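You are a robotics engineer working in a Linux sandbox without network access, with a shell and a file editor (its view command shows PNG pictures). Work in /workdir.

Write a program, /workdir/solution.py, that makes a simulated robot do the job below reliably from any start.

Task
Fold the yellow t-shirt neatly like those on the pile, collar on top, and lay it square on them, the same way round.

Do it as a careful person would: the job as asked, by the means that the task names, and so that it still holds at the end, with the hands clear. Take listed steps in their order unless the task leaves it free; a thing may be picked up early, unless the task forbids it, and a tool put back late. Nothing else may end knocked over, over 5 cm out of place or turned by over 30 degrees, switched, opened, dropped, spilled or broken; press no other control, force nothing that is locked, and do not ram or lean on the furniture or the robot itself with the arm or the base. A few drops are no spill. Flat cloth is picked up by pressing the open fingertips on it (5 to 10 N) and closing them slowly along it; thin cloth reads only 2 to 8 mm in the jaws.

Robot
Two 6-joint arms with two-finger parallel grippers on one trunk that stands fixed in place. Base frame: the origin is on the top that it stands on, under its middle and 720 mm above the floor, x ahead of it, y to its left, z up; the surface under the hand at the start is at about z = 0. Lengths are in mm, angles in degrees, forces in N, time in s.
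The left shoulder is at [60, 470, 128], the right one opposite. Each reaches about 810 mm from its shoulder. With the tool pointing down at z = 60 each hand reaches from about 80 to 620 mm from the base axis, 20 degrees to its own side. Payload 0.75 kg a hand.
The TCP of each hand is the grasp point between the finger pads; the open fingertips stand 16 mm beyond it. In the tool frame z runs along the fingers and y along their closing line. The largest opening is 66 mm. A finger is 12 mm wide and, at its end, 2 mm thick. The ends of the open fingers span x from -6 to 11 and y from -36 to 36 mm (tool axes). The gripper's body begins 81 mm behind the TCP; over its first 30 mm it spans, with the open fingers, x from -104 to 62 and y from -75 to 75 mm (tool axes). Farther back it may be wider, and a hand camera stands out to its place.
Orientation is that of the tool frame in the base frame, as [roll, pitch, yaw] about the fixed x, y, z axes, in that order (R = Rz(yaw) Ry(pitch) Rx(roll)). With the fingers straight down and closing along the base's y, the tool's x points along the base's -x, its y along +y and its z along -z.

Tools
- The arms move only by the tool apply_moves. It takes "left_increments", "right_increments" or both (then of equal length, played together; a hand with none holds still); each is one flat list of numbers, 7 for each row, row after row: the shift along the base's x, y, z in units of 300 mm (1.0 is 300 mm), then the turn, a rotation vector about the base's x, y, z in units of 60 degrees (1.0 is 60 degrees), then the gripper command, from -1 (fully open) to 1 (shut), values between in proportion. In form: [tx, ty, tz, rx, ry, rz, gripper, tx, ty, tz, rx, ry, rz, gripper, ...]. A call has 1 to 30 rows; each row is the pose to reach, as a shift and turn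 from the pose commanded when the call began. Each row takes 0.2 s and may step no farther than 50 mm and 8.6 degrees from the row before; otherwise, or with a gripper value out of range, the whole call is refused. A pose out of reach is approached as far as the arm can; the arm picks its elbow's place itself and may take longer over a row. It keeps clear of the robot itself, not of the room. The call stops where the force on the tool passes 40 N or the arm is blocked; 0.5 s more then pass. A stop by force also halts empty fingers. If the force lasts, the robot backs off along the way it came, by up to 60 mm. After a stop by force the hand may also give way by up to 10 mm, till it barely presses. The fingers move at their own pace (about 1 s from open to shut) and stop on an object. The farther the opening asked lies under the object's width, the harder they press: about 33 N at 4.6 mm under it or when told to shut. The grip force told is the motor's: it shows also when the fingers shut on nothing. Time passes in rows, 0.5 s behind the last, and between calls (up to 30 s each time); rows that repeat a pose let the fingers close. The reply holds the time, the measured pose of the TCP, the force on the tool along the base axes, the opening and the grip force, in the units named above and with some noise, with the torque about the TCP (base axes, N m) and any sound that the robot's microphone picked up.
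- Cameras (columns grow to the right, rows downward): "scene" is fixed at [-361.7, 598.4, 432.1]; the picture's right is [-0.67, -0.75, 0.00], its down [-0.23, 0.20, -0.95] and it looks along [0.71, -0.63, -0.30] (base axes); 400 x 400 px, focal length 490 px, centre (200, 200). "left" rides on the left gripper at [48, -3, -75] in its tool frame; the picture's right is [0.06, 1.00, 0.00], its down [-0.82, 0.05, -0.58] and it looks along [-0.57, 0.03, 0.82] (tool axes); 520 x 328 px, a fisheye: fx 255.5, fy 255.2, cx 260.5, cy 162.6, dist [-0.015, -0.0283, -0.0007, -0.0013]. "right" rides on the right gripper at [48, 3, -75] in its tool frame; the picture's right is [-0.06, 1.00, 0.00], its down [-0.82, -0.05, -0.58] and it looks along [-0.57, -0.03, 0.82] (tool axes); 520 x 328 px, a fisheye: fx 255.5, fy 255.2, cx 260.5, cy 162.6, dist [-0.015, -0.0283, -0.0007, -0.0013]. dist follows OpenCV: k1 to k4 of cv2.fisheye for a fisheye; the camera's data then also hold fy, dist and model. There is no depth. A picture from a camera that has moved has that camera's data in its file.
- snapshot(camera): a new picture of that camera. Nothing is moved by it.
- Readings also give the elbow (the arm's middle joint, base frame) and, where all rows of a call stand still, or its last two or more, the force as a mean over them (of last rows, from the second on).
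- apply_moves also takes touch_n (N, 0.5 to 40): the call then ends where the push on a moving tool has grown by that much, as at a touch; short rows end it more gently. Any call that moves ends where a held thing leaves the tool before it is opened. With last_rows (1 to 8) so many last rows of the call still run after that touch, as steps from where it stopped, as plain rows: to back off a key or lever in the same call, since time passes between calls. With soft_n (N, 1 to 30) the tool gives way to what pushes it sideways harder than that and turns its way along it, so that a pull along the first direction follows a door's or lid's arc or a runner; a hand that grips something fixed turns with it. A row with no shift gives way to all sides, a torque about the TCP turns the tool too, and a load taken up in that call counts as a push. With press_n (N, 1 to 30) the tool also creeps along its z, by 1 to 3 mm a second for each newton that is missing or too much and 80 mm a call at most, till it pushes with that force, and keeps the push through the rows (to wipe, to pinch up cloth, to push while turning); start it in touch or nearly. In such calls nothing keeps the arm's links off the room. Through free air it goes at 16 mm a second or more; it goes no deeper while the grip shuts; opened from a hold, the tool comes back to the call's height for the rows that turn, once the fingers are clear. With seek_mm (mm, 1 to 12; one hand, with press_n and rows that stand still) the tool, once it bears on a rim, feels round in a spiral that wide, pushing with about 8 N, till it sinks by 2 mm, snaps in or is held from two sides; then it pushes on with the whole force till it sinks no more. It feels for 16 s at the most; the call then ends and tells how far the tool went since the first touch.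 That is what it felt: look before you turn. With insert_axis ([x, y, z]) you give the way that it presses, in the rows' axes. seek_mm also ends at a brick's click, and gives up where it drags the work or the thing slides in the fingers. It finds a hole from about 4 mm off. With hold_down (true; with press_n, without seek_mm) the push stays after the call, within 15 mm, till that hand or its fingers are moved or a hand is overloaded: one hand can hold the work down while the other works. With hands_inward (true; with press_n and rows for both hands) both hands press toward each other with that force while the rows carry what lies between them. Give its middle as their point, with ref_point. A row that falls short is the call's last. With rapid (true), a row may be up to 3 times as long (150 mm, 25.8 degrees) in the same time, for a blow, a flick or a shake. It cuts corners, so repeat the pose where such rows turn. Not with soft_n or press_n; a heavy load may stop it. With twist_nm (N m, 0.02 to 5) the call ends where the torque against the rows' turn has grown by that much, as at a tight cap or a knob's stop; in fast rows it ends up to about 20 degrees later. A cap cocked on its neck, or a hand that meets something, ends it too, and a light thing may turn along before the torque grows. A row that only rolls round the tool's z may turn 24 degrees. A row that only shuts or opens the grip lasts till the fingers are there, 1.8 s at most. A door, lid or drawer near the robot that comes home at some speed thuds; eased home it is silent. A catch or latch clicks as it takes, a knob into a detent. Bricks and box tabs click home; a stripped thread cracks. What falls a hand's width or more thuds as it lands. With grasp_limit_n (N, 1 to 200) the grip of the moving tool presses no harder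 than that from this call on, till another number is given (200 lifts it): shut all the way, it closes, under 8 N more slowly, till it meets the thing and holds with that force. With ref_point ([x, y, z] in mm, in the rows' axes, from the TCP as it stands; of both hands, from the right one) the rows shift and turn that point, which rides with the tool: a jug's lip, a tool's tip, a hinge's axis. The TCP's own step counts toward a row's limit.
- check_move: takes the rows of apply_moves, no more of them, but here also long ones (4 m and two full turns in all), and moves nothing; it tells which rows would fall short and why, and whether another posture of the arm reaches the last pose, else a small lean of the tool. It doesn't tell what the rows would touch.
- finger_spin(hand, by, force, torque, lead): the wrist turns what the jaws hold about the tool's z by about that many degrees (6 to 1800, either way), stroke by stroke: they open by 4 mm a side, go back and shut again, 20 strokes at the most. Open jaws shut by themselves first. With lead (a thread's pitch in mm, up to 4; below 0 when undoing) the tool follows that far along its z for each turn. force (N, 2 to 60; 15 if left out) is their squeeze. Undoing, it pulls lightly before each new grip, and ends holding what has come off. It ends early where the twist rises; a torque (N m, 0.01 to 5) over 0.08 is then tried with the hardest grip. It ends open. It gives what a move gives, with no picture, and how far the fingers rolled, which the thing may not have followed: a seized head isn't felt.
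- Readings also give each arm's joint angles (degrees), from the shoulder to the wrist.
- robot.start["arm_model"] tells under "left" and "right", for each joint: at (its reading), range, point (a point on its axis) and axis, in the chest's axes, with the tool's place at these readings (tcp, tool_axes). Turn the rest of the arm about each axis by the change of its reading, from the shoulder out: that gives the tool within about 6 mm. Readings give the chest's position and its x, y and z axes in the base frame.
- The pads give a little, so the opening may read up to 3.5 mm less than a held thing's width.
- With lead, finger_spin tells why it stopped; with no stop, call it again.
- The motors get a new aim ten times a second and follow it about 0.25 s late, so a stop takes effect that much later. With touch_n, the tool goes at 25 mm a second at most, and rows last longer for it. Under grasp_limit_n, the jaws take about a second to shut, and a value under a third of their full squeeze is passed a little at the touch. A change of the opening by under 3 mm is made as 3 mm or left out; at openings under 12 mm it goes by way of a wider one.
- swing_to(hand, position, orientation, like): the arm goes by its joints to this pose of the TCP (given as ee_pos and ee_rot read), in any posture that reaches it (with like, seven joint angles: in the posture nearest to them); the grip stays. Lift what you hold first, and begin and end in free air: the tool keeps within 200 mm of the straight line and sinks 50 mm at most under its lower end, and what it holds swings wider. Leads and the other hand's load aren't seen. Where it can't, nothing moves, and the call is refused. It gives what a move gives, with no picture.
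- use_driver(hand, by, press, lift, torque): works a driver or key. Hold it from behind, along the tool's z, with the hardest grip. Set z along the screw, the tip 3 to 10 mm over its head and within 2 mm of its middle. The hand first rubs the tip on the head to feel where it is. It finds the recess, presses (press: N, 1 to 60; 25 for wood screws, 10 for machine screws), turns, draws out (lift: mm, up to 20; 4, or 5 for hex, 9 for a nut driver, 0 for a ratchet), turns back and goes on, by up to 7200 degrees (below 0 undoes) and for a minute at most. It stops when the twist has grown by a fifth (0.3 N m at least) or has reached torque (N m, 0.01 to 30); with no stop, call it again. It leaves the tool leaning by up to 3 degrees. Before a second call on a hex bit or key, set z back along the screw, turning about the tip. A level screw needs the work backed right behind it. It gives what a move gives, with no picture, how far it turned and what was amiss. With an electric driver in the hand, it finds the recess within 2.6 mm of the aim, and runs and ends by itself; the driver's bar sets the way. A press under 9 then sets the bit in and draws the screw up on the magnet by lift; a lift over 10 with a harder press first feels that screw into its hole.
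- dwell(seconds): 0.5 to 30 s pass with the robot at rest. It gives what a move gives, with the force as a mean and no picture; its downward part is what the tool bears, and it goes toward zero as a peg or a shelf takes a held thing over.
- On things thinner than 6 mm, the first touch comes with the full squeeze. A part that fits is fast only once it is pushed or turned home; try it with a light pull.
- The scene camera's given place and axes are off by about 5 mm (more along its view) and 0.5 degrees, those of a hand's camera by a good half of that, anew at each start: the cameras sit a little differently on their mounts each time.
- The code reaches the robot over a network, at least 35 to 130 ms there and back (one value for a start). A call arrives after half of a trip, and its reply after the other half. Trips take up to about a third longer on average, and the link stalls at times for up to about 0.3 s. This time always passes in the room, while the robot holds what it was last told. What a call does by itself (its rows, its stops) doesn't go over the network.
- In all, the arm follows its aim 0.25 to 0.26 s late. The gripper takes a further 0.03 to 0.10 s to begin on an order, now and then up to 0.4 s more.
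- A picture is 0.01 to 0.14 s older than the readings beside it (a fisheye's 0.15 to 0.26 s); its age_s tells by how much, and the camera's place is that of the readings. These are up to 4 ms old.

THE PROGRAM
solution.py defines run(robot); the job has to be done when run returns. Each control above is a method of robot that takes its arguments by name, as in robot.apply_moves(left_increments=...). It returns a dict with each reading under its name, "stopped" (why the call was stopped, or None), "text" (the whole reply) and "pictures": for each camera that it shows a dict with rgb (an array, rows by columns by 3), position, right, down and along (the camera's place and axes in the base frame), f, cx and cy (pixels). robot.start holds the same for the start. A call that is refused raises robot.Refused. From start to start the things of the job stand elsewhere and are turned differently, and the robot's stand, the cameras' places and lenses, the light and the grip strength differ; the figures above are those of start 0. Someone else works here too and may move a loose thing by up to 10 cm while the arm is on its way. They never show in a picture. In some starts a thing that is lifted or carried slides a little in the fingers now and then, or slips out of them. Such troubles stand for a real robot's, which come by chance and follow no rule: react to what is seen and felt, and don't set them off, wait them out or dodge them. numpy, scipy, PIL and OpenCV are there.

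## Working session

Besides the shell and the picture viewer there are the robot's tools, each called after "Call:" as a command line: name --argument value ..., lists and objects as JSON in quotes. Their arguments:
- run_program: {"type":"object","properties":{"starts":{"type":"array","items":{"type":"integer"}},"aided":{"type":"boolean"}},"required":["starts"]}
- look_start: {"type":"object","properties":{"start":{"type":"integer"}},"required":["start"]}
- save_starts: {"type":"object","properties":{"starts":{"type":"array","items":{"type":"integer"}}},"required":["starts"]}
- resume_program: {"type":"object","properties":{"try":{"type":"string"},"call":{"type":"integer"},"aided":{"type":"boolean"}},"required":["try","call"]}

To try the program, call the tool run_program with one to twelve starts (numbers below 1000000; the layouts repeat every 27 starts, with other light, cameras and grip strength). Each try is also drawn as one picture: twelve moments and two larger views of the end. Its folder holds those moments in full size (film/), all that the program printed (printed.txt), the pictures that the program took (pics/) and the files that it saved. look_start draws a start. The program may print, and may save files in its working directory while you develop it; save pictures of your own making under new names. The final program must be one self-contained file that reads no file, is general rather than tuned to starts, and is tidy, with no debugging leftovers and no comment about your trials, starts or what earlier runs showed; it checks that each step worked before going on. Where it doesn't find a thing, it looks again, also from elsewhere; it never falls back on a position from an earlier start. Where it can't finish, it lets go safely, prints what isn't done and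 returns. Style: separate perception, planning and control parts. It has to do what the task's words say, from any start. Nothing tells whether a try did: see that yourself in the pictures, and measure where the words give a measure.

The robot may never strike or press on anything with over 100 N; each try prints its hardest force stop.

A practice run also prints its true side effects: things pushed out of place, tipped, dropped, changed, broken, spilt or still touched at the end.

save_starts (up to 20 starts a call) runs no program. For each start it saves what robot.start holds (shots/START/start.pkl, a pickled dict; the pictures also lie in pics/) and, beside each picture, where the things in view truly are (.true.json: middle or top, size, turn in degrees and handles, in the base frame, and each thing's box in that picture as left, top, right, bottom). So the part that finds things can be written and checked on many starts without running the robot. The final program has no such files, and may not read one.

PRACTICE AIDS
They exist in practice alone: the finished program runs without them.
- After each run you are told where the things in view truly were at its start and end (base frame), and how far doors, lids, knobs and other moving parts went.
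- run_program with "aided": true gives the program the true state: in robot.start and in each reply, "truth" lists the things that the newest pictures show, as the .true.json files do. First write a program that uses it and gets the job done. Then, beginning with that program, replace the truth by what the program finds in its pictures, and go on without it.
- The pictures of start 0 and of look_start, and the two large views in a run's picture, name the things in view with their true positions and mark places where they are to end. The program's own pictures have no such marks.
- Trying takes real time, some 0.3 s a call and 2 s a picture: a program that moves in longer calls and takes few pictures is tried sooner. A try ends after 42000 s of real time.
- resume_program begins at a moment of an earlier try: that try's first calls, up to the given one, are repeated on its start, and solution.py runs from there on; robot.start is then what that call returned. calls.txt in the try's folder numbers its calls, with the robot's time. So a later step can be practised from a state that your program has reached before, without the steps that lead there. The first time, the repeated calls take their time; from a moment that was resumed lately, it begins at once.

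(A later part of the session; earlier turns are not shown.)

View /workdir/pics/b.png

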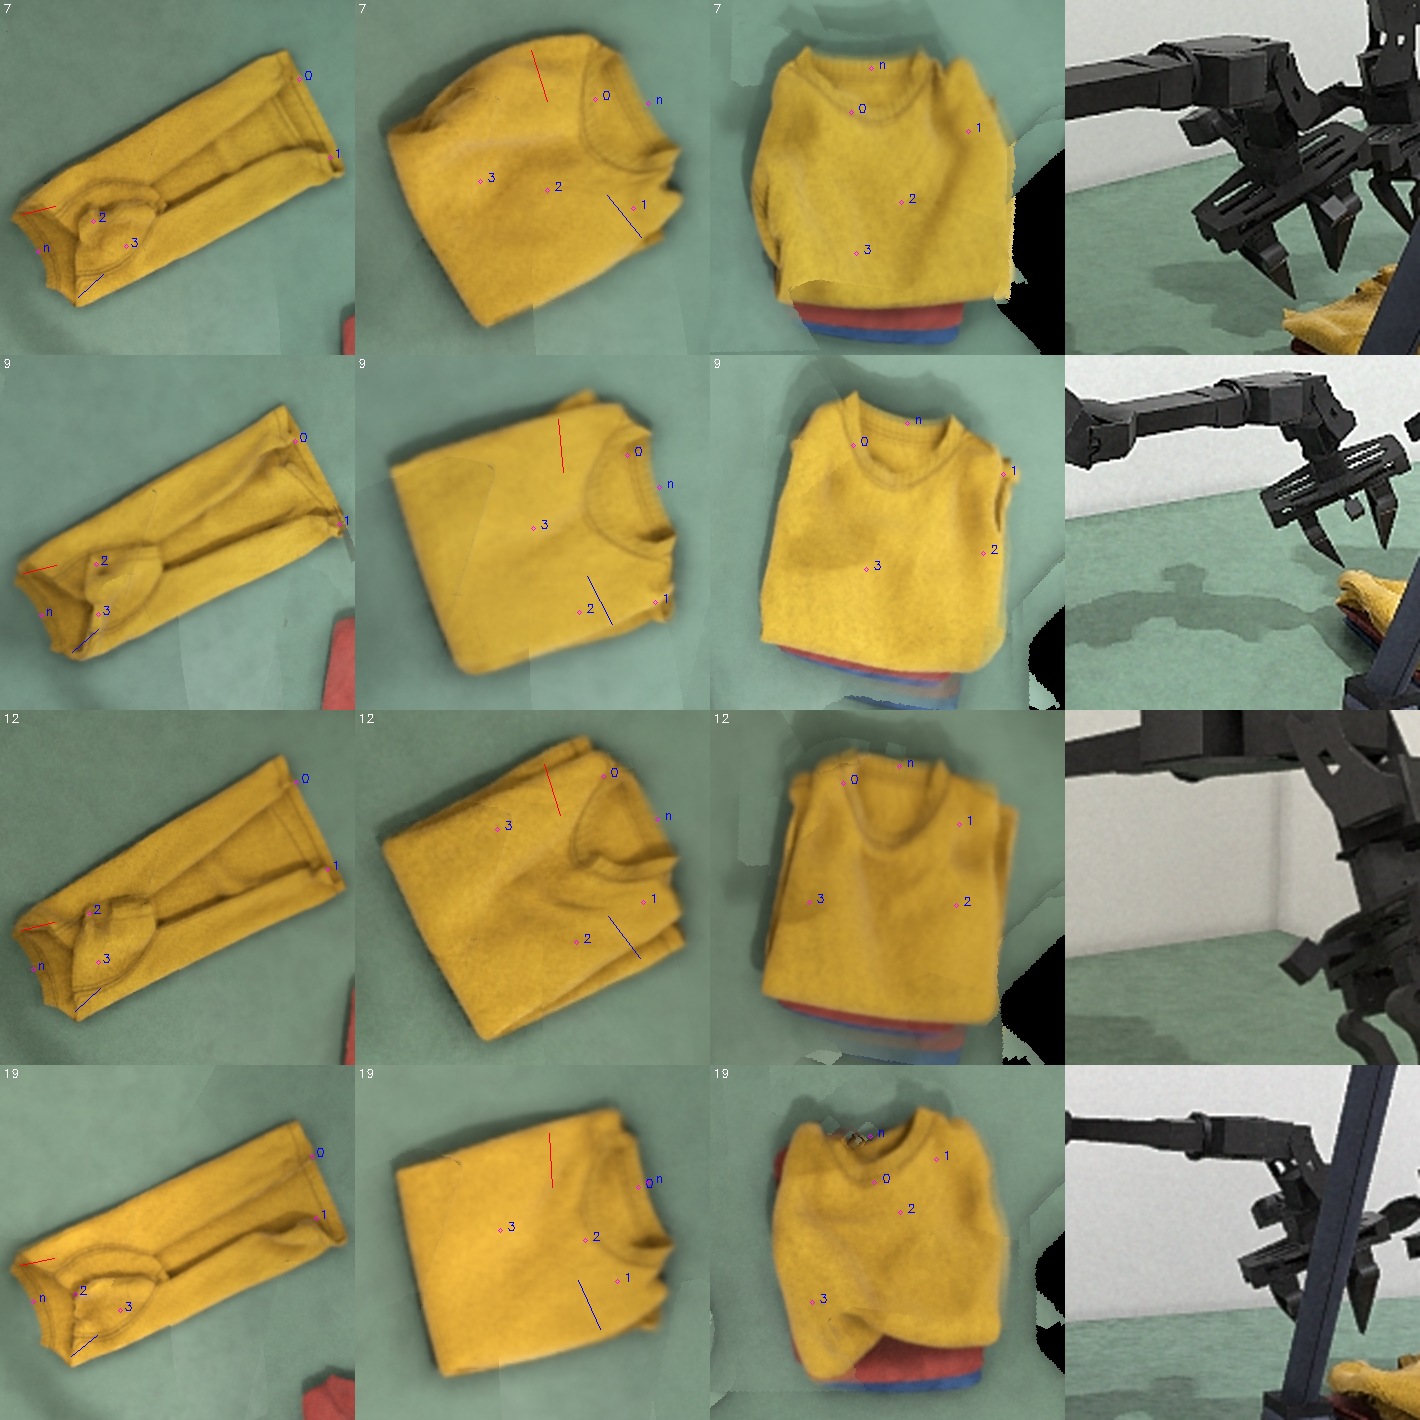

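View /workdir/runs/027_start12/film.png

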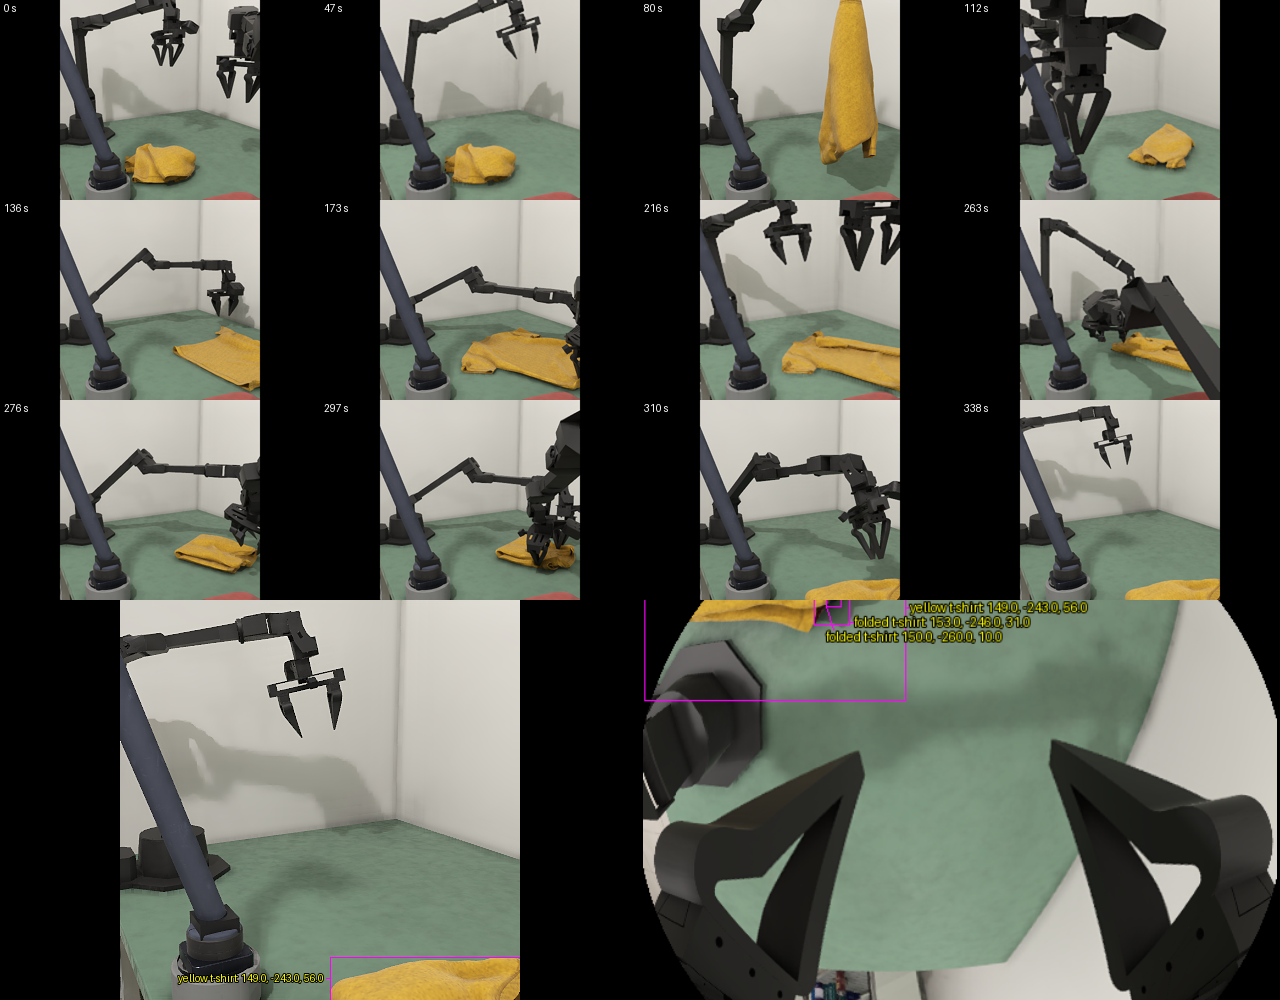

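```bash
cd /workdir; wc -l src/*.py; cat src/a_geometry.py src/b_perception.py
```

```text
  178 src/a_geometry.py
  407 src/b_perception.py
  116 src/c_shape.py
  418 src/d_planning.py
  197 src/e_control.py
  232 src/f_job.py
   73 src/z_a.py
   32 src/z_p.py
 1653 total
"""Fold the yellow t-shirt like those on the pile and lay it square on them.

The shirt is drawn out of its heap, spread face down, folded at both sides and
in half, and carried to the pile. After every step the hands let go and their
cameras look at the result. Lengths are in mm and angles in degrees.
"""
import functools
import itertools
from collections import namedtuple

import cv2
import numpy as np
from scipy import ndimage
from scipy.optimize import least_squares
from scipy.spatial.transform import Rotation


class Setback(Exception):
    """A step did not work."""


class Unreachable(Setback):
    """A step cannot be done from where things lie; nothing has moved."""


# ---------------------------------------------------------------------------
# Geometry and kinematics
# ---------------------------------------------------------------------------

HANDS = ("left", "right")
SIDE = {"left": 1, "right": -1}
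SHOULDER = {hand: np.array([60.0, 470.0 * SIDE[hand], 128.0]) for hand in HANDS}
UPPER_ARM = np.array([59.5, 0.0, 300.0])
FOREARM = 300.0
WRIST_TO_TIP = 215.7
TCP_TO_TIP = 16.0
FULL_OPENING = 66.0
JOINT_LOW = np.array([-170.0, -100.0, 28.0, -160.0, 12.0, -172.0])
JOINT_HIGH = np.array([170.0, 68.0, 172.0, 160.0, 123.0, 172.0])
UP = np.array([0.0, 0.0, 1.0])

Links = namedtuple("Links", "elbow wrist tip tool roll_axis pitch_axis")


def unit(angle):
    angle = np.radians(angle)
    return np.stack([np.cos(angle), np.sin(angle)], -1)


def heading(vector):
    vector = np.asarray(vector)
    return np.degrees(np.arctan2(vector[..., 1], vector[..., 0]))


def length(vector):
    return np.linalg.norm(vector, axis=-1)


def wrap(angle):
    return (angle + 180.0) % 360.0 - 180.0


def at_height(xy, z):
    xy = np.asarray(xy, float)
    return np.concatenate([xy, np.broadcast_to(z, xy.shape[:-1])[..., None]], -1)


def rotation(vector):
    vector = np.asarray(vector, float)
    matrices = Rotation.from_rotvec(vector.reshape(-1, 3), degrees=True).as_matrix()
    return matrices.reshape(vector.shape + (3,))


def rotation_between(start, end):
    turn = end @ np.swapaxes(start, -1, -2)
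    vectors = Rotation.from_matrix(turn.reshape(-1, 3, 3)).as_rotvec(degrees=True)
    return vectors.reshape(turn.shape[:-1])


def rot_y(angle):
    return rotation(np.multiply.outer(angle, [0.0, 1.0, 0.0]))


def rot_z(angle):
    return rotation(np.multiply.outer(angle, UP))


def tool_axes(yaw, lean):
    """Fingers down and closing across `yaw`, then tipped along the 2-vector `lean`."""
    return rotation(np.cross(at_height(lean, 0.0), UP)) @ rot_z(yaw) @ rot_y(180.0)


def outward(hand, points):
    """Heading from the hand's shoulder to the points."""
    return heading(np.asarray(points)[..., :2] - SHOULDER[hand][:2])


def resample(corners, spacing):
    """Evenly spaced points along a closed polygon."""
    ring = np.vstack([corners, corners[:1]])
    way = np.r_[0.0, np.cumsum(length(np.diff(ring, axis=0)))]
    steps = np.arange(0.0, way[-1], spacing)
    return np.stack([np.interp(steps, way, column) for column in ring.T], -1)


def forward(hand, joints):
    q = np.moveaxis(np.asarray(joints, float), -1, 0)
    upper = rot_z(q[0]) @ rot_y(q[1])
    fore = upper @ rot_y(q[2])
    rolled = fore @ rot_z(q[3])
    tool = rolled @ rot_y(q[4]) @ rot_z(q[5])
    elbow = SHOULDER[hand] + upper @ UPPER_ARM
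    wrist = elbow + FOREARM * fore[..., 2]
    tip = wrist + WRIST_TO_TIP * tool[..., 2]
    return Links(elbow, wrist, tip, tool, fore[..., 2], rolled[..., 1])


def inverse(hand, tip, tool):
    """Elbow-up joint angles for a fingertip pose; out of reach, the arm comes out straight."""
    wrist = tip - WRIST_TO_TIP * tool[..., 2] - SHOULDER[hand]
    upper = length(UPPER_ARM)
    cosine = (length(wrist) ** 2 - upper ** 2 - FOREARM ** 2) / (2 * upper * FOREARM)
    bend = np.arccos(np.clip(cosine, -1.0, 1.0))
    crank = np.arctan2(UPPER_ARM[0], UPPER_ARM[2])
    shoulder = np.degrees(np.arctan2(length(wrist[..., :2]), wrist[..., 2]) - crank
                          - np.arctan2(FOREARM * np.sin(bend), upper + FOREARM * np.cos(bend)))
    waist, elbow = heading(wrist), np.degrees(bend + crank)
    rest = np.swapaxes(rot_z(waist) @ rot_y(shoulder + elbow), -1, -2) @ tool
    pitch = np.degrees(np.arccos(np.clip(rest[..., 2, 2], -1.0, 1.0)))
    spin = np.degrees(np.arctan2(rest[..., 2, 1], -rest[..., 2, 0]))
    return np.stack([waist, shoulder, elbow, heading(rest[..., 2]), pitch, spin], -1)


def joint_margin(joints):
    return np.minimum(joints - JOINT_LOW, JOINT_HIGH - joints).min(-1)


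def leading(hand, joints):
    """Aims that run ahead of a joint path by as much as shoulder and elbow give way, most when they lift."""
    lifting = [np.zeros(2)]
    for step in np.diff(joints[:, 1:3], axis=0):
        lifting.append(np.clip(lifting[-1] - step / 1.6, 0.0, 1.0))
    shoulder, elbow = np.transpose(lifting)
    reach = length((forward(hand, joints).wrist - SHOULDER[hand])[:, :2])
    aims = joints.copy()
    aims[:, 1] -= reach / 500.0 * (0.4 + 1.45 * shoulder)
    aims[:, 2] -= 0.3 + 0.9 * elbow
    return aims


class Arm:
    """Relates an arm's joint readings to where its fingertips and camera truly are."""

    # Joint offsets, shift of the base, turn and shift of the camera on its mount.
    SPREAD = np.array([1, 1, 1, 3, 3, 3, 3, 3, 3, 0.3, 0.3, 0.3, 3, 3, 3], float)
    WRIST_DROOP = 0.5

    def __init__(self, hand):
        self.hand = hand
        self.errors = np.zeros(len(self.SPREAD))

    def droop(self, joints):
        links = forward(self.hand, joints)
        torque = np.cross(UP, links.tool[..., 2]) * self.WRIST_DROOP
        droop = np.zeros(np.shape(joints))
        droop[..., 3] = (torque * links.roll_axis).sum(-1)
        droop[..., 4] = (torque * links.pitch_axis).sum(-1)
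        return droop

    def links(self, joints, errors=None):
        errors = self.errors if errors is None else errors
        links = forward(self.hand, joints + errors[..., :6] + self.droop(joints))
        return links._replace(tip=links.tip + errors[..., 6:9])

    def joints(self, tip, tool):
        joints = inverse(self.hand, tip - self.errors[6:9], tool)
        return joints - self.errors[:6] - self.droop(joints)


# ---------------------------------------------------------------------------
# Perception: pictures, calibration and the top view
# ---------------------------------------------------------------------------

CELL = 2.5
FINGERFUL = 480.0
PINCH_OPENING, SWEEP = 46.0, 20.0
LEAST_SIDE_ROOM = 600.0
GRID_ORIGIN = np.array([-220.0, -640.0])
GRID = GRID_ORIGIN + CELL * np.moveaxis(np.indices((420, 512)), 0, -1)


def to_cells(xy):
    return (np.asarray(xy) - GRID_ORIGIN) / CELL


def lookup(image, cells):
    cells = np.asarray(cells, float)
    values = ndimage.map_coordinates(image, cells.reshape(-1, 2).T, order=1, mode="nearest")
    return values.reshape(cells.shape[:-1])


def signed_distance(mask):
    """Distance in cells from the mask's border, negative inside."""
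    return np.where(mask, 0.5 - ndimage.distance_transform_edt(mask),
                    ndimage.distance_transform_edt(~mask) - 0.5)


def largest_patch(mask):
    labels, count = ndimage.label(ndimage.binary_opening(mask))
    if not count:
        return np.zeros_like(mask)
    return ndimage.binary_fill_holes(labels == np.bincount(labels.ravel())[1:].argmax() + 1)


def border(mask):
    contours, _ = cv2.findContours(mask.astype(np.uint8), cv2.RETR_EXTERNAL, cv2.CHAIN_APPROX_NONE)
    return GRID_ORIGIN + CELL * max(contours, key=len)[:, 0, ::-1]


def blur(image, sigma):
    return cv2.GaussianBlur(image.astype(np.float32), (0, 0), sigma)


def detail(image, valid, fine, coarse):
    """Band-pass filter that ignores what lies outside `valid`."""
    def smooth(sigma):
        return blur(image * valid, sigma) / (blur(valid, sigma) + 1e-4)
    return (smooth(fine) - smooth(coarse)) * valid


class View:
    """A picture of a hand's camera, sorted by colour, with the camera's pose."""

    # Turn and shift of the camera that the arm's model does not explain.
    SPREAD = np.array([0.3, 0.3, 0.3, 2.5, 2.5, 2.5])

    def __init__(self, arm, picture, joints):
        self.arm, self.picture, self.joints = arm, picture, joints
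        read = forward(arm.hand, joints)
        self.mount_place = (np.asarray(picture["position"]) - read.tip) @ read.tool
        self.mount_axes = np.array([picture[k] for k in ("right", "down", "along")]) @ read.tool
        self.play = np.zeros(len(self.SPREAD))
        self.sort_colours(np.asarray(picture["rgb"]))

    def sort_colours(self, rgb):
        logs = np.log(blur(rgb, 0.7) + 6.0)
        chroma = logs[..., [0, 2]] - logs[..., [1]]
        dark = logs.max(-1) < np.log(70.0)
        fingers = dark & (logs.max(-1) > np.log(30.0))
        if fingers.any():
            chroma -= np.median(chroma[fingers], 0)
        red, blue = chroma[..., 0], chroma[..., 1]
        grey = ndimage.binary_opening((length(chroma) < 0.11) | (dark & (blue > -0.4)), iterations=2)
        self.open = ~ndimage.binary_dilation(grey, iterations=3)
        self.yellow = (blue < -0.45) & (red > -0.05) & (red < -blue)
        self.table = ndimage.binary_erosion((red < -0.09) & (blue > -0.35) & ~dark, iterations=2)
        self.coloured = (red > 0.27) & ~self.yellow & (blue > -0.45)
        self.brightness = np.log(rgb[..., :2].mean(-1) + 6.0)

    def pose(self, change=None):
        """The camera's place and axes, for any changes to the arm's errors and the play."""
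        values = np.r_[self.arm.errors, self.play] + (0.0 if change is None else change)
        links = self.arm.links(self.joints, values[..., :15])
        offset = links.tool @ (self.mount_place + values[..., 12:15])[..., None]
        turn = rotation(values[..., 15:18]) @ links.tool @ rotation(values[..., 9:12])
        return links.tip + offset[..., 0] + values[..., 18:], self.mount_axes @ np.swapaxes(turn, -1, -2)

    def doubt(self):
        """How far the play may be from nothing; wider for a view that has proved to be far off."""
        return self.SPREAD * max(1.0, (length(self.play / self.SPREAD) / 2.5) ** 2)

    def rays(self, points):
        place, axes = self.pose()
        return (points - place) @ axes.T

    def ground(self, rays):
        """Where rays meet the table, and how that depends on the pose's parameters."""
        step = 0.01
        place, axes = self.pose(np.vstack([np.zeros(21), step * np.eye(21)]))
        way = rays @ axes
        spots = place[:, None, :2] - way[..., :2] * place[:, None, 2:] / way[..., 2:]
        return spots[0], np.moveaxis(spots[1:] - spots[0], 0, -1) / step

    def sample(self, points, *images):
        """The images' values where a grid of points shows; zero outside the picture."""
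        lens, rays = self.picture, self.rays(points)
        radius = length(rays[..., :2]) + 1e-9
        angle = np.arctan2(radius, rays[..., 2])
        bent = angle * np.polyval(np.r_[np.asarray(lens["dist"])[::-1], 1.0], angle ** 2)
        scale = np.where(angle < 1.1, bent, 100.0) / radius
        columns = (lens["cx"] + lens["f"] * scale * rays[..., 0]).astype(np.float32)
        rows = (lens["cy"] + lens["fy"] * scale * rays[..., 1]).astype(np.float32)
        return [cv2.remap(image.astype(np.float32), columns, rows, cv2.INTER_LINEAR) for image in images]

    def weight(self, points):
        """How well the points are seen: most from near by and from straight above."""
        way = self.pose()[0] - points
        return (way[..., 2] / length(way)) ** 4 * (400.0 / length(way)) ** 2

    def texture(self):
        """The table's mottling seen from above, and where it is seen."""
        image, table = self.sample(at_height(GRID, 0.0), blur(self.brightness, 0.7), self.table)
        valid = (table > 0.99).astype(np.float32)
        grain = detail(image, valid, 1.0, 5.0)
        if valid.any():
            grain /= 1.5 * np.median(np.abs(grain[valid > 0])) + 1e-9
        energy = blur(np.minimum(grain ** 2, 100.0), 3.5)
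        return (grain / np.sqrt(1.0 + energy ** 2 / 4)).astype(np.float32), valid


def match_textures(first, second, search, half=18, spacing=26):
    """Table points of the first texture, and where the second one shows them."""
    size = 2 * half + 1
    usable = (cv2.blur(first[1], (size, size)) > 0.9) & (cv2.blur(second[1], (size, size)) > 0.6)
    padded = np.pad(second[0], search + half)
    pairs = []
    for row, column in np.argwhere(usable[half:-half:spacing, half:-half:spacing]) * spacing + half:
        patch = first[0][row - half:row + half + 1, column - half:column + half + 1]
        window = padded[row:row + size + 2 * search, column:column + size + 2 * search]
        scores = cv2.matchTemplate(window, patch, cv2.TM_CCOEFF_NORMED)
        _, best, _, (j, i) = cv2.minMaxLoc(scores)
        if best > 0.5 and 0 < min(i, j) and max(i, j) < 2 * search:
            before, after = scores[[i - 1, i], [j, j - 1]], scores[[i + 1, i], [j, j + 1]]
            peak = [i, j] + 0.5 * (before - after) / (before + after - 2 * best - 1e-6)
            pairs.append([[row, column], peak + [row - search, column - search]])
    pairs = np.array(pairs, np.float32).reshape(-1, 2, 2)
    if len(pairs) < 5:
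        return None
    _, agree = cv2.estimateAffine2D(pairs[:, 0].copy(), pairs[:, 1].copy(), ransacReprojThreshold=2.5)
    if agree is None or agree.sum() < 5:
        return None
    return at_height(GRID_ORIGIN + CELL * pairs[agree[:, 0] > 0].transpose(1, 0, 2), 0.0)


def robust_rows(misfit, slope, scale):
    """Weighted rows of a least-squares problem in which points that fit badly count little."""
    weight = 0.5 / np.sqrt(1.0 + (length(misfit) / scale) ** 2)
    return (misfit * weight[:, None]).ravel(), (slope * weight[:, None, None]).reshape(misfit.size, -1)


def calibrate(arms, views):
    """Find the arms' errors from how the table's mottling lines up between the views."""
    owners = [(arms[hand], "errors") for hand in HANDS] + [(view, "play") for view in views]
    ends = np.cumsum([len(owner.SPREAD) for owner, _ in owners])
    slots = np.split(np.arange(ends[-1]), ends[:-1])
    columns = [np.r_[slots[HANDS.index(view.arm.hand)], slot] for view, slot in zip(views, slots[2:])]
    for search in (36, 12, 4):
        textures = [view.texture() for view in views]
        ties = []
        for i, j in itertools.combinations(range(len(views)), 2):
            points = match_textures(textures[i], textures[j], search)
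            if points is not None:
                ties.append((i, views[i].rays(points[0]), j, views[j].rays(points[1])))
        for scale in (30.0, 8.0, 2.0):
            values = np.concatenate([getattr(*owner) for owner in owners])
            doubt = np.concatenate([Arm.SPREAD] * 2 + [view.doubt() for view in views])
            normal, gradient = np.diag(doubt ** -2.0), values / doubt ** 2
            for i, rays_i, j, rays_j in ties:
                (spots_i, slope_i), (spots_j, slope_j) = views[i].ground(rays_i), views[j].ground(rays_j)
                slope = np.zeros(spots_i.shape + values.shape)
                slope[..., columns[i]] += slope_i
                slope[..., columns[j]] -= slope_j
                misfit, slope = robust_rows(spots_i - spots_j, slope, scale)
                normal += slope.T @ slope
                gradient += slope.T @ misfit
            values -= np.linalg.solve(normal, gradient)
            for owner, slot in zip(owners, slots):
                setattr(*owner, values[slot])
    if len(ties) < len(views):
        raise Setback("the cameras' views of the table do not line up")


def table_texture(views):
    """The table's mottling from all views, as a reference for later ones."""
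    grains, valids = zip(*(view.texture() for view in views))
    weights = np.array([valid * view.weight(at_height(GRID, 0.0)) for valid, view in zip(valids, views)])
    grain = (weights * grains).sum(0) / (weights.sum(0) + 1e-6)
    return grain.astype(np.float32), (weights.sum(0) > 0.02).astype(np.float32)


def register(view, reference):
    """Refine a view's pose against the table's mottling."""
    points = match_textures(view.texture(), reference, 12, spacing=13)
    if points is None:
        return
    rays = view.rays(points[0])
    for scale in (8.0, 2.0, 2.0):
        spots, slope = view.ground(rays)
        misfit, slope = robust_rows(spots - points[1, :, :2], slope[..., 15:], scale)
        view.play = view.play - np.linalg.solve(slope.T @ slope + np.diag(view.doubt() ** -2.0),
                                                slope.T @ misfit + view.play / view.doubt() ** 2)


def vote(views, colour, points):
    """The share of the views that show a colour at a grid of points, and their total weight."""
    votes, total = 0.0, 0.0
    for view in views:
        shown, visible = view.sample(points, getattr(view, colour), view.open)
        weight = view.weight(points) * (visible > 0.99)
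        votes, total = votes + weight * shown, total + weight
    return votes / (total + 1e-9), total


class Outline:
    """The yellow shirt seen from above, taken to lie at a given height."""

    def __init__(self, views, height):
        self.views, self.height = views, height
        share, weight = vote(views, "yellow", at_height(GRID, height))
        seen = weight > 0.04
        nearest_seen = ndimage.distance_transform_edt(~seen, return_distances=False, return_indices=True)
        self.mask = largest_patch(blur((share > 0.65)[tuple(nearest_seen)], 1.0) > 0.5)
        if (self.mask & seen).sum() * CELL ** 2 < 5000:
            raise Setback("the yellow shirt is not in view")
        self.field = CELL * signed_distance(self.mask)
        self.points = resample(border(self.mask), 4.0)
        self.centre = GRID[self.mask].mean(0)
        self.area = self.mask.sum() * CELL ** 2
        self.poorly_seen = (lookup(weight, to_cells(self.points)) < 0.4).mean()

    def distance(self, xy):
        return lookup(self.field, to_cells(xy))

    def corners(self, reach=45.0):
        """The outline's corners, sharpest first, as (point, inward heading, opening angle)."""
        steps = int(reach / 4.0)
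        before = np.roll(self.points, steps, 0) - self.points
        after = np.roll(self.points, -steps, 0) - self.points
        angle = np.abs(wrap(heading(before) - heading(after)))
        inward = heading(before / length(before)[:, None] + after / length(after)[:, None])
        angle[self.distance(self.points + 8.0 * unit(inward)) > 0] = 180.0
        sharpest = angle <= ndimage.minimum_filter1d(angle, steps + 1, mode="wrap")
        found = sorted(np.flatnonzero(sharpest & (angle < 140)), key=lambda i: angle[i])
        return [Corner(self.points[i], inward[i], angle[i]) for i in found]

    def long_box(self, near_heading):
        """The rectangle round the outline that runs along its long axis."""
        axis = heading(np.linalg.eigh(np.cov(GRID[self.mask].T))[1][:, 1])
        return Box.along(self.points, near_heading + wrap(2 * (axis - near_heading)) / 2)

    def spot(self, point, inward):
        return pinch_spot(lambda xy: self.distance(xy) < 0, point, inward)

    def grip(self, corner):
        """A pinch that closes across the tip of a corner."""
        return Grip(self.spot(corner.point, corner.inward), corner.inward, corner.inward + 90.0)

    def edge_grip(self, corner, closing, over):
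        """A pinch near a corner that sweeps the cloth's edge along `closing` against the inner finger."""
        return Grip(self.spot(corner.point, corner.inward), corner.inward, closing, SWEEP, over)

    def end_grip(self, box, side, slant, opening, thickness):
        """A pinch through all layers at the right (side 1) or left (-1) corner of a folded shirt's collar end."""
        corner = self.outermost(box.heading - 45.0 * side)
        closing, deeper = box.heading + 180.0 - slant * side, (opening - PINCH_OPENING) / 2
        return Grip(self.spot(corner.point, corner.inward) + deeper * unit(closing), corner.inward, closing,
                    SWEEP + deeper, box.heading + 180.0, thickness, opening)

    def side_grip(self, box, side, depth, slant, opening, sweep, thickness):
        """A pinch through all layers at the right (side 1) or left (-1) edge, `depth` from the collar's end."""
        level = np.abs(box.local(self.points)[:, 1] - box.length / 2 + depth) < 5.0
        edge = self.outermost(box.heading - 90.0 * side, level)
        closing = box.heading + 180.0 - slant * side
        inside = opening / 2 * np.sin(np.radians(slant)) - 10.0
        return Grip(edge.point + inside * unit(edge.inward), edge.inward, closing,
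                    sweep, box.heading + 180.0, thickness, opening)

    def outermost(self, toward, among=slice(None)):
        """The corner that stands out farthest along a heading, among some of the outline's points."""
        points = self.points[among]
        return Corner(points[np.argmax(points @ unit(toward))], toward + 180.0)

    def shift_in(self, view, fingers, grip):
        """How far from its place in this outline a view from just above shows the spot to pinch."""
        def is_cloth(xy):
            return view.sample(at_height(xy, self.height), view.yellow & ~fingers)[0] > 0.5

        shift = pinch_spot(is_cloth, grip.point, grip.inward) - self.spot(grip.point, grip.inward)
        if length(shift) > 25.0:
            raise Setback("the shirt is no longer where it was seen")
        return shift


Corner = namedtuple("Corner", "point inward angle", defaults=(90.0,))

# A pinch at `point`: the fingers close along `closing` while the hand moves that way by `sweep`.
# `over` is the heading along which the cloth is then turned over, if it is.
# The inner finger presses on cloth of some `thickness`; the outer one reaches down beside it.
Grip = namedtuple("Grip", "point inward closing sweep over thickness opening",
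                  defaults=(0.0, 0.0, 0.0, PINCH_OPENING))


def pinch_spot(is_cloth, point, inward, radius=60.0, step=1.25):
    """The middle of the fingerful of cloth near `point` that stands out farthest against `inward`."""
    steps = np.arange(-radius, radius + step, step)
    patch = np.stack(np.meshgrid(steps, steps, indexing="ij"), -1)
    cloth = patch[ndimage.binary_opening(is_cloth(point + patch), iterations=2)]
    count = int(FINGERFUL / step ** 2)
    if len(cloth) < 2 * count:
        raise Setback("the shirt is not where it was expected")
    depth = cloth @ unit(inward) + (cloth @ unit(inward + 90.0)) ** 2 / 150.0
    return point + cloth[np.argsort(depth)[:count]].mean(0)


class Box(namedtuple("Box", "centre heading width length")):
    """A rectangle on the table; its length runs along `heading`."""

    @classmethod
    def around(cls, points, near_heading):
        angle = cv2.minAreaRect(points.astype(np.float32))[2]
        return cls.along(points, near_heading + (angle - near_heading + 45.0) % 90.0 - 45.0)

    @classmethod
    def along(cls, points, angle):
        axes = unit(np.array([angle - 90.0, angle]))
        low, high = (points @ axes.T).min(0), (points @ axes.T).max(0)
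        return cls((low + high) / 2 @ axes, angle, *(high - low))

    def place(self, local):
        return self.centre + np.asarray(local) @ unit(np.array([self.heading - 90.0, self.heading]))

    def local(self, xy):
        return (xy - self.centre) @ unit(np.array([self.heading - 90.0, self.heading])).T

    def distance(self, xy):
        beyond = np.abs(self.local(xy)) - [self.width / 2, self.length / 2]
        return length(np.maximum(beyond, 0.0)) + np.minimum(beyond.max(-1), 0.0)


def neckline_strength(views, colour, top, toward, height):
    """How clearly the dark seam of a front neckline shows below the collar's top at `top`."""
    frame = Box(top, toward, 0.0, 0.0)
    patch = at_height(frame.place(np.moveaxis(np.mgrid[-90:91:2.0, -120:21:2.0], 0, -1)), height)
    grain, total = 0.0, 1e-6
    for view in views:
        image, valid = view.sample(patch, view.brightness, getattr(view, colour) & view.open)
        valid = ndimage.binary_erosion(valid > 0.99, iterations=2)
        weight = valid * view.weight(patch) ** 2
        grain, total = grain + weight * detail(image, valid, 1.0, 4.0), total + weight
    across = np.arange(-44.0, 45.0, 2.0)
    curve = np.stack([across + 90.0, 58.0 + 42.0 * np.abs(across / 58.0) ** 2.6], -1)
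    shifts = np.moveaxis(np.mgrid[-10:11:2.0, -12:13:2.0], 0, -1).reshape(-1, 1, 2)
    darkness = -lookup(grain / total, (curve + shifts) / 2.0)
    return np.percentile(darkness, 35, axis=1).max()


def collar_box(views, colour, points, height):
    """The rectangle round a folded shirt, headed to the end where its neckline shows."""
    boxes = [Box.around(points, angle) for angle in (0.0, 90.0, 180.0, -90.0)]
    strengths = [neckline_strength(views, colour, box.place([0.0, box.length / 2]), box.heading, height)
                 for box in boxes]
    return boxes[int(np.argmax(strengths))], max(strengths)


def pile_border(views, top):
    share, weight = vote(views, "coloured", at_height(GRID, top - 10.0))
    patch = largest_patch((share > 0.6) & (weight > 0.05))
    if patch.sum() * CELL ** 2 < 15000:
        raise Setback("the pile is not in view")
    return resample(border(patch), 4.0)


def find_pile(views):
    """The top shirt of the pile as a Box headed to its collar, and the pile's height."""
    share, weight = vote(views, "coloured", at_height(GRID, 30.0))
    patch = largest_patch((share > 0.5) & (weight > 0.05))
    if patch.sum() * CELL ** 2 < 15000:
        raise Setback("the pile is not in view")
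    around = ndimage.find_objects(ndimage.binary_dilation(patch, iterations=20).astype(int))[0]

    def disagreement(height):
        share, weight = vote(views, "coloured", at_height(GRID[around], height))
        return (share * (1 - share) * (weight > 0.05)).sum()

    height = min(np.arange(10.0, 100.0, 3.0), key=disagreement)
    return collar_box(views, "coloured", pile_border(views, height + 10.0), height + 10.0)[0], height + 10.0


def find_walls(views):
    """The table's far and side edges, as outward normals and their distances from the origin."""
    count = sum(view.sample(at_height(GRID, 0.0), view.table)[0] > 0.9 for view in views)
    hull = cv2.convexHull(border(largest_patch(count >= 2)).astype(np.float32))[:, 0]
    normals = unit(np.arange(-90.0, 91.0, 2.0))
    return normals, np.maximum((hull @ normals.T).max(0), LEAST_SIDE_ROOM * np.abs(normals[:, 1]))
```

```bash
cd /workdir; cat src/c_shape.py
```

```text
# ---------------------------------------------------------------------------
# Perception: the shirt's shape
# ---------------------------------------------------------------------------

# The pattern of a flat t-shirt about its middle: across to the right, and along to the collar.
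HEM = np.array([157.0, -212.0])
ARMPIT = np.array([157.0, 40.0])
CUFF = np.array([197.0, 22.0])
SLEEVE = np.array([240.0, 106.0])
SHOULDER_SEAM = np.array([150.0, 166.0])
COLLAR = np.array([50.0, 209.0])
NECK = np.array([20.0, 200.0])
HEM_INWARD, SLEEVE_INWARD = 135.0, 195.0
PATTERN_CELL, PATTERN_SPAN = 2.0, 600.0


class Pattern:
    """A flat piece of cloth, given by the corners of its right half."""

    def __init__(self, *half):
        corners = np.vstack([half, np.array(half[::-1]) * [-1, 1]])
        size = int(2 * PATTERN_SPAN / PATTERN_CELL)
        cells = ((corners[:, ::-1] + PATTERN_SPAN) / PATTERN_CELL).round().astype(np.int32)
        self.field = PATTERN_CELL * signed_distance(cv2.fillPoly(np.zeros((size, size), np.uint8), [cells], 1) > 0)
        self.points = resample(corners, 14.0)

    def distance(self, points):
        return lookup(self.field, (points + PATTERN_SPAN) / PATTERN_CELL)


SHIRT = Pattern(HEM, ARMPIT, CUFF, SLEEVE, SHOULDER_SEAM, COLLAR, NECK)
BODY = Pattern(HEM, SHOULDER_SEAM, COLLAR, NECK)


def beyond_fold(points, angle, offset):
    """How far points lie beyond a fold line, and the line's normal."""
    normal = unit(angle)
    return (points * normal).sum(-1, keepdims=True) - np.asarray(offset)[..., None], normal


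def folded(points, folds):
    for angle, offset in folds:
        beyond, normal = beyond_fold(points, angle, offset)
        points = points - 2 * np.maximum(beyond, 0.0) * normal
    return points


class Shape:
    """The shirt lying on the table, folded along lines given as (normal's angle, offset).

    The sleeves may be tucked in.
    """

    def __init__(self, centre, toward, folds=()):
        self.frame = Box(np.asarray(centre, float), toward, 0.0, 0.0)
        self.folds = [tuple(fold) for fold in folds]

    def place(self, points):
        return self.frame.place(folded(np.asarray(points, float), self.folds))

    def folded_along(self, fold):
        return Shape(self.frame.centre, self.frame.heading, self.folds + [fold])

    def corner(self, point, inward, side):
        """A corner of the pattern's right half, or for side -1 its mirror image, on the table."""
        tip, inside = self.place(np.array([point, point + 5.0 * unit(inward)]) * [side, 1])
        return Corner(tip, heading(inside - tip))

    def distance(self, xy, pattern):
        """The signed distance of table points from the folded pattern."""
        points = self.frame.local(xy)[None]
        cut = np.full(points.shape[:-1], -np.inf)
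        for angle, offset in reversed(self.folds):
            beyond, normal = beyond_fold(points, angle, offset)
            cut = np.concatenate([np.maximum(cut, beyond[..., 0])] * 2)
            points = np.concatenate([points, points - 2 * beyond * normal])
        return np.maximum(cut, pattern.distance(points)).min(0)

    def errors(self, outline):
        """How far the outline is from this shape, and this shape's edges are outside the outline."""
        points = outline.points[::3]
        return np.r_[np.maximum(self.distance(points, SHIRT), 0.0) + np.minimum(self.distance(points, BODY), 0.0),
                     np.maximum(outline.distance(self.place(BODY.points)), 0.0)]

    def misfit(self, outline):
        return np.sqrt(np.mean(self.errors(outline) ** 2))

    def fitted(self, outline):
        def shape(values):
            return Shape(values[:2], values[2], values[3:].reshape(-1, 2))

        def errors(values):
            return np.r_[shape(values).errors(outline), values[3:] - start[3:]]

        start = np.r_[self.frame.centre, self.frame.heading, np.ravel(self.folds)]
        return shape(least_squares(errors, start, x_scale="jac", loss="soft_l1", f_scale=3.0, max_nfev=25).x)


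def find_hem(outline):
    """How well the outline fits a hem that lies spread out with the sides next to it, and the shirt's shape."""
    edges = BODY.points[(BODY.points[:, 1] < -60.0) & (length(np.abs(BODY.points) - np.abs(HEM)) > 40.0)]

    def errors(pose):
        return outline.distance(Shape(pose[:2], pose[2]).place(edges))

    found = [(np.inf, None)]
    for corner, side in itertools.product(outline.corners(), (1, -1)):
        toward = corner.inward - 45.0 * side
        centre = Shape(corner.point, toward).place(-HEM * [side, 1])
        if outline.distance(Shape(centre, toward).place([0.0, -100.0])) < -60.0:
            pose = least_squares(errors, np.r_[centre, toward], loss="soft_l1", f_scale=3.0).x
            shape = Shape(pose[:2], pose[2])
            stray = np.maximum(shape.distance(outline.points, SHIRT) - 25.0, 0.0)
            found.append((np.sqrt(np.mean(errors(pose) ** 2) + np.mean(stray ** 2)), shape))
    return min(found, key=lambda entry: entry[0])
```

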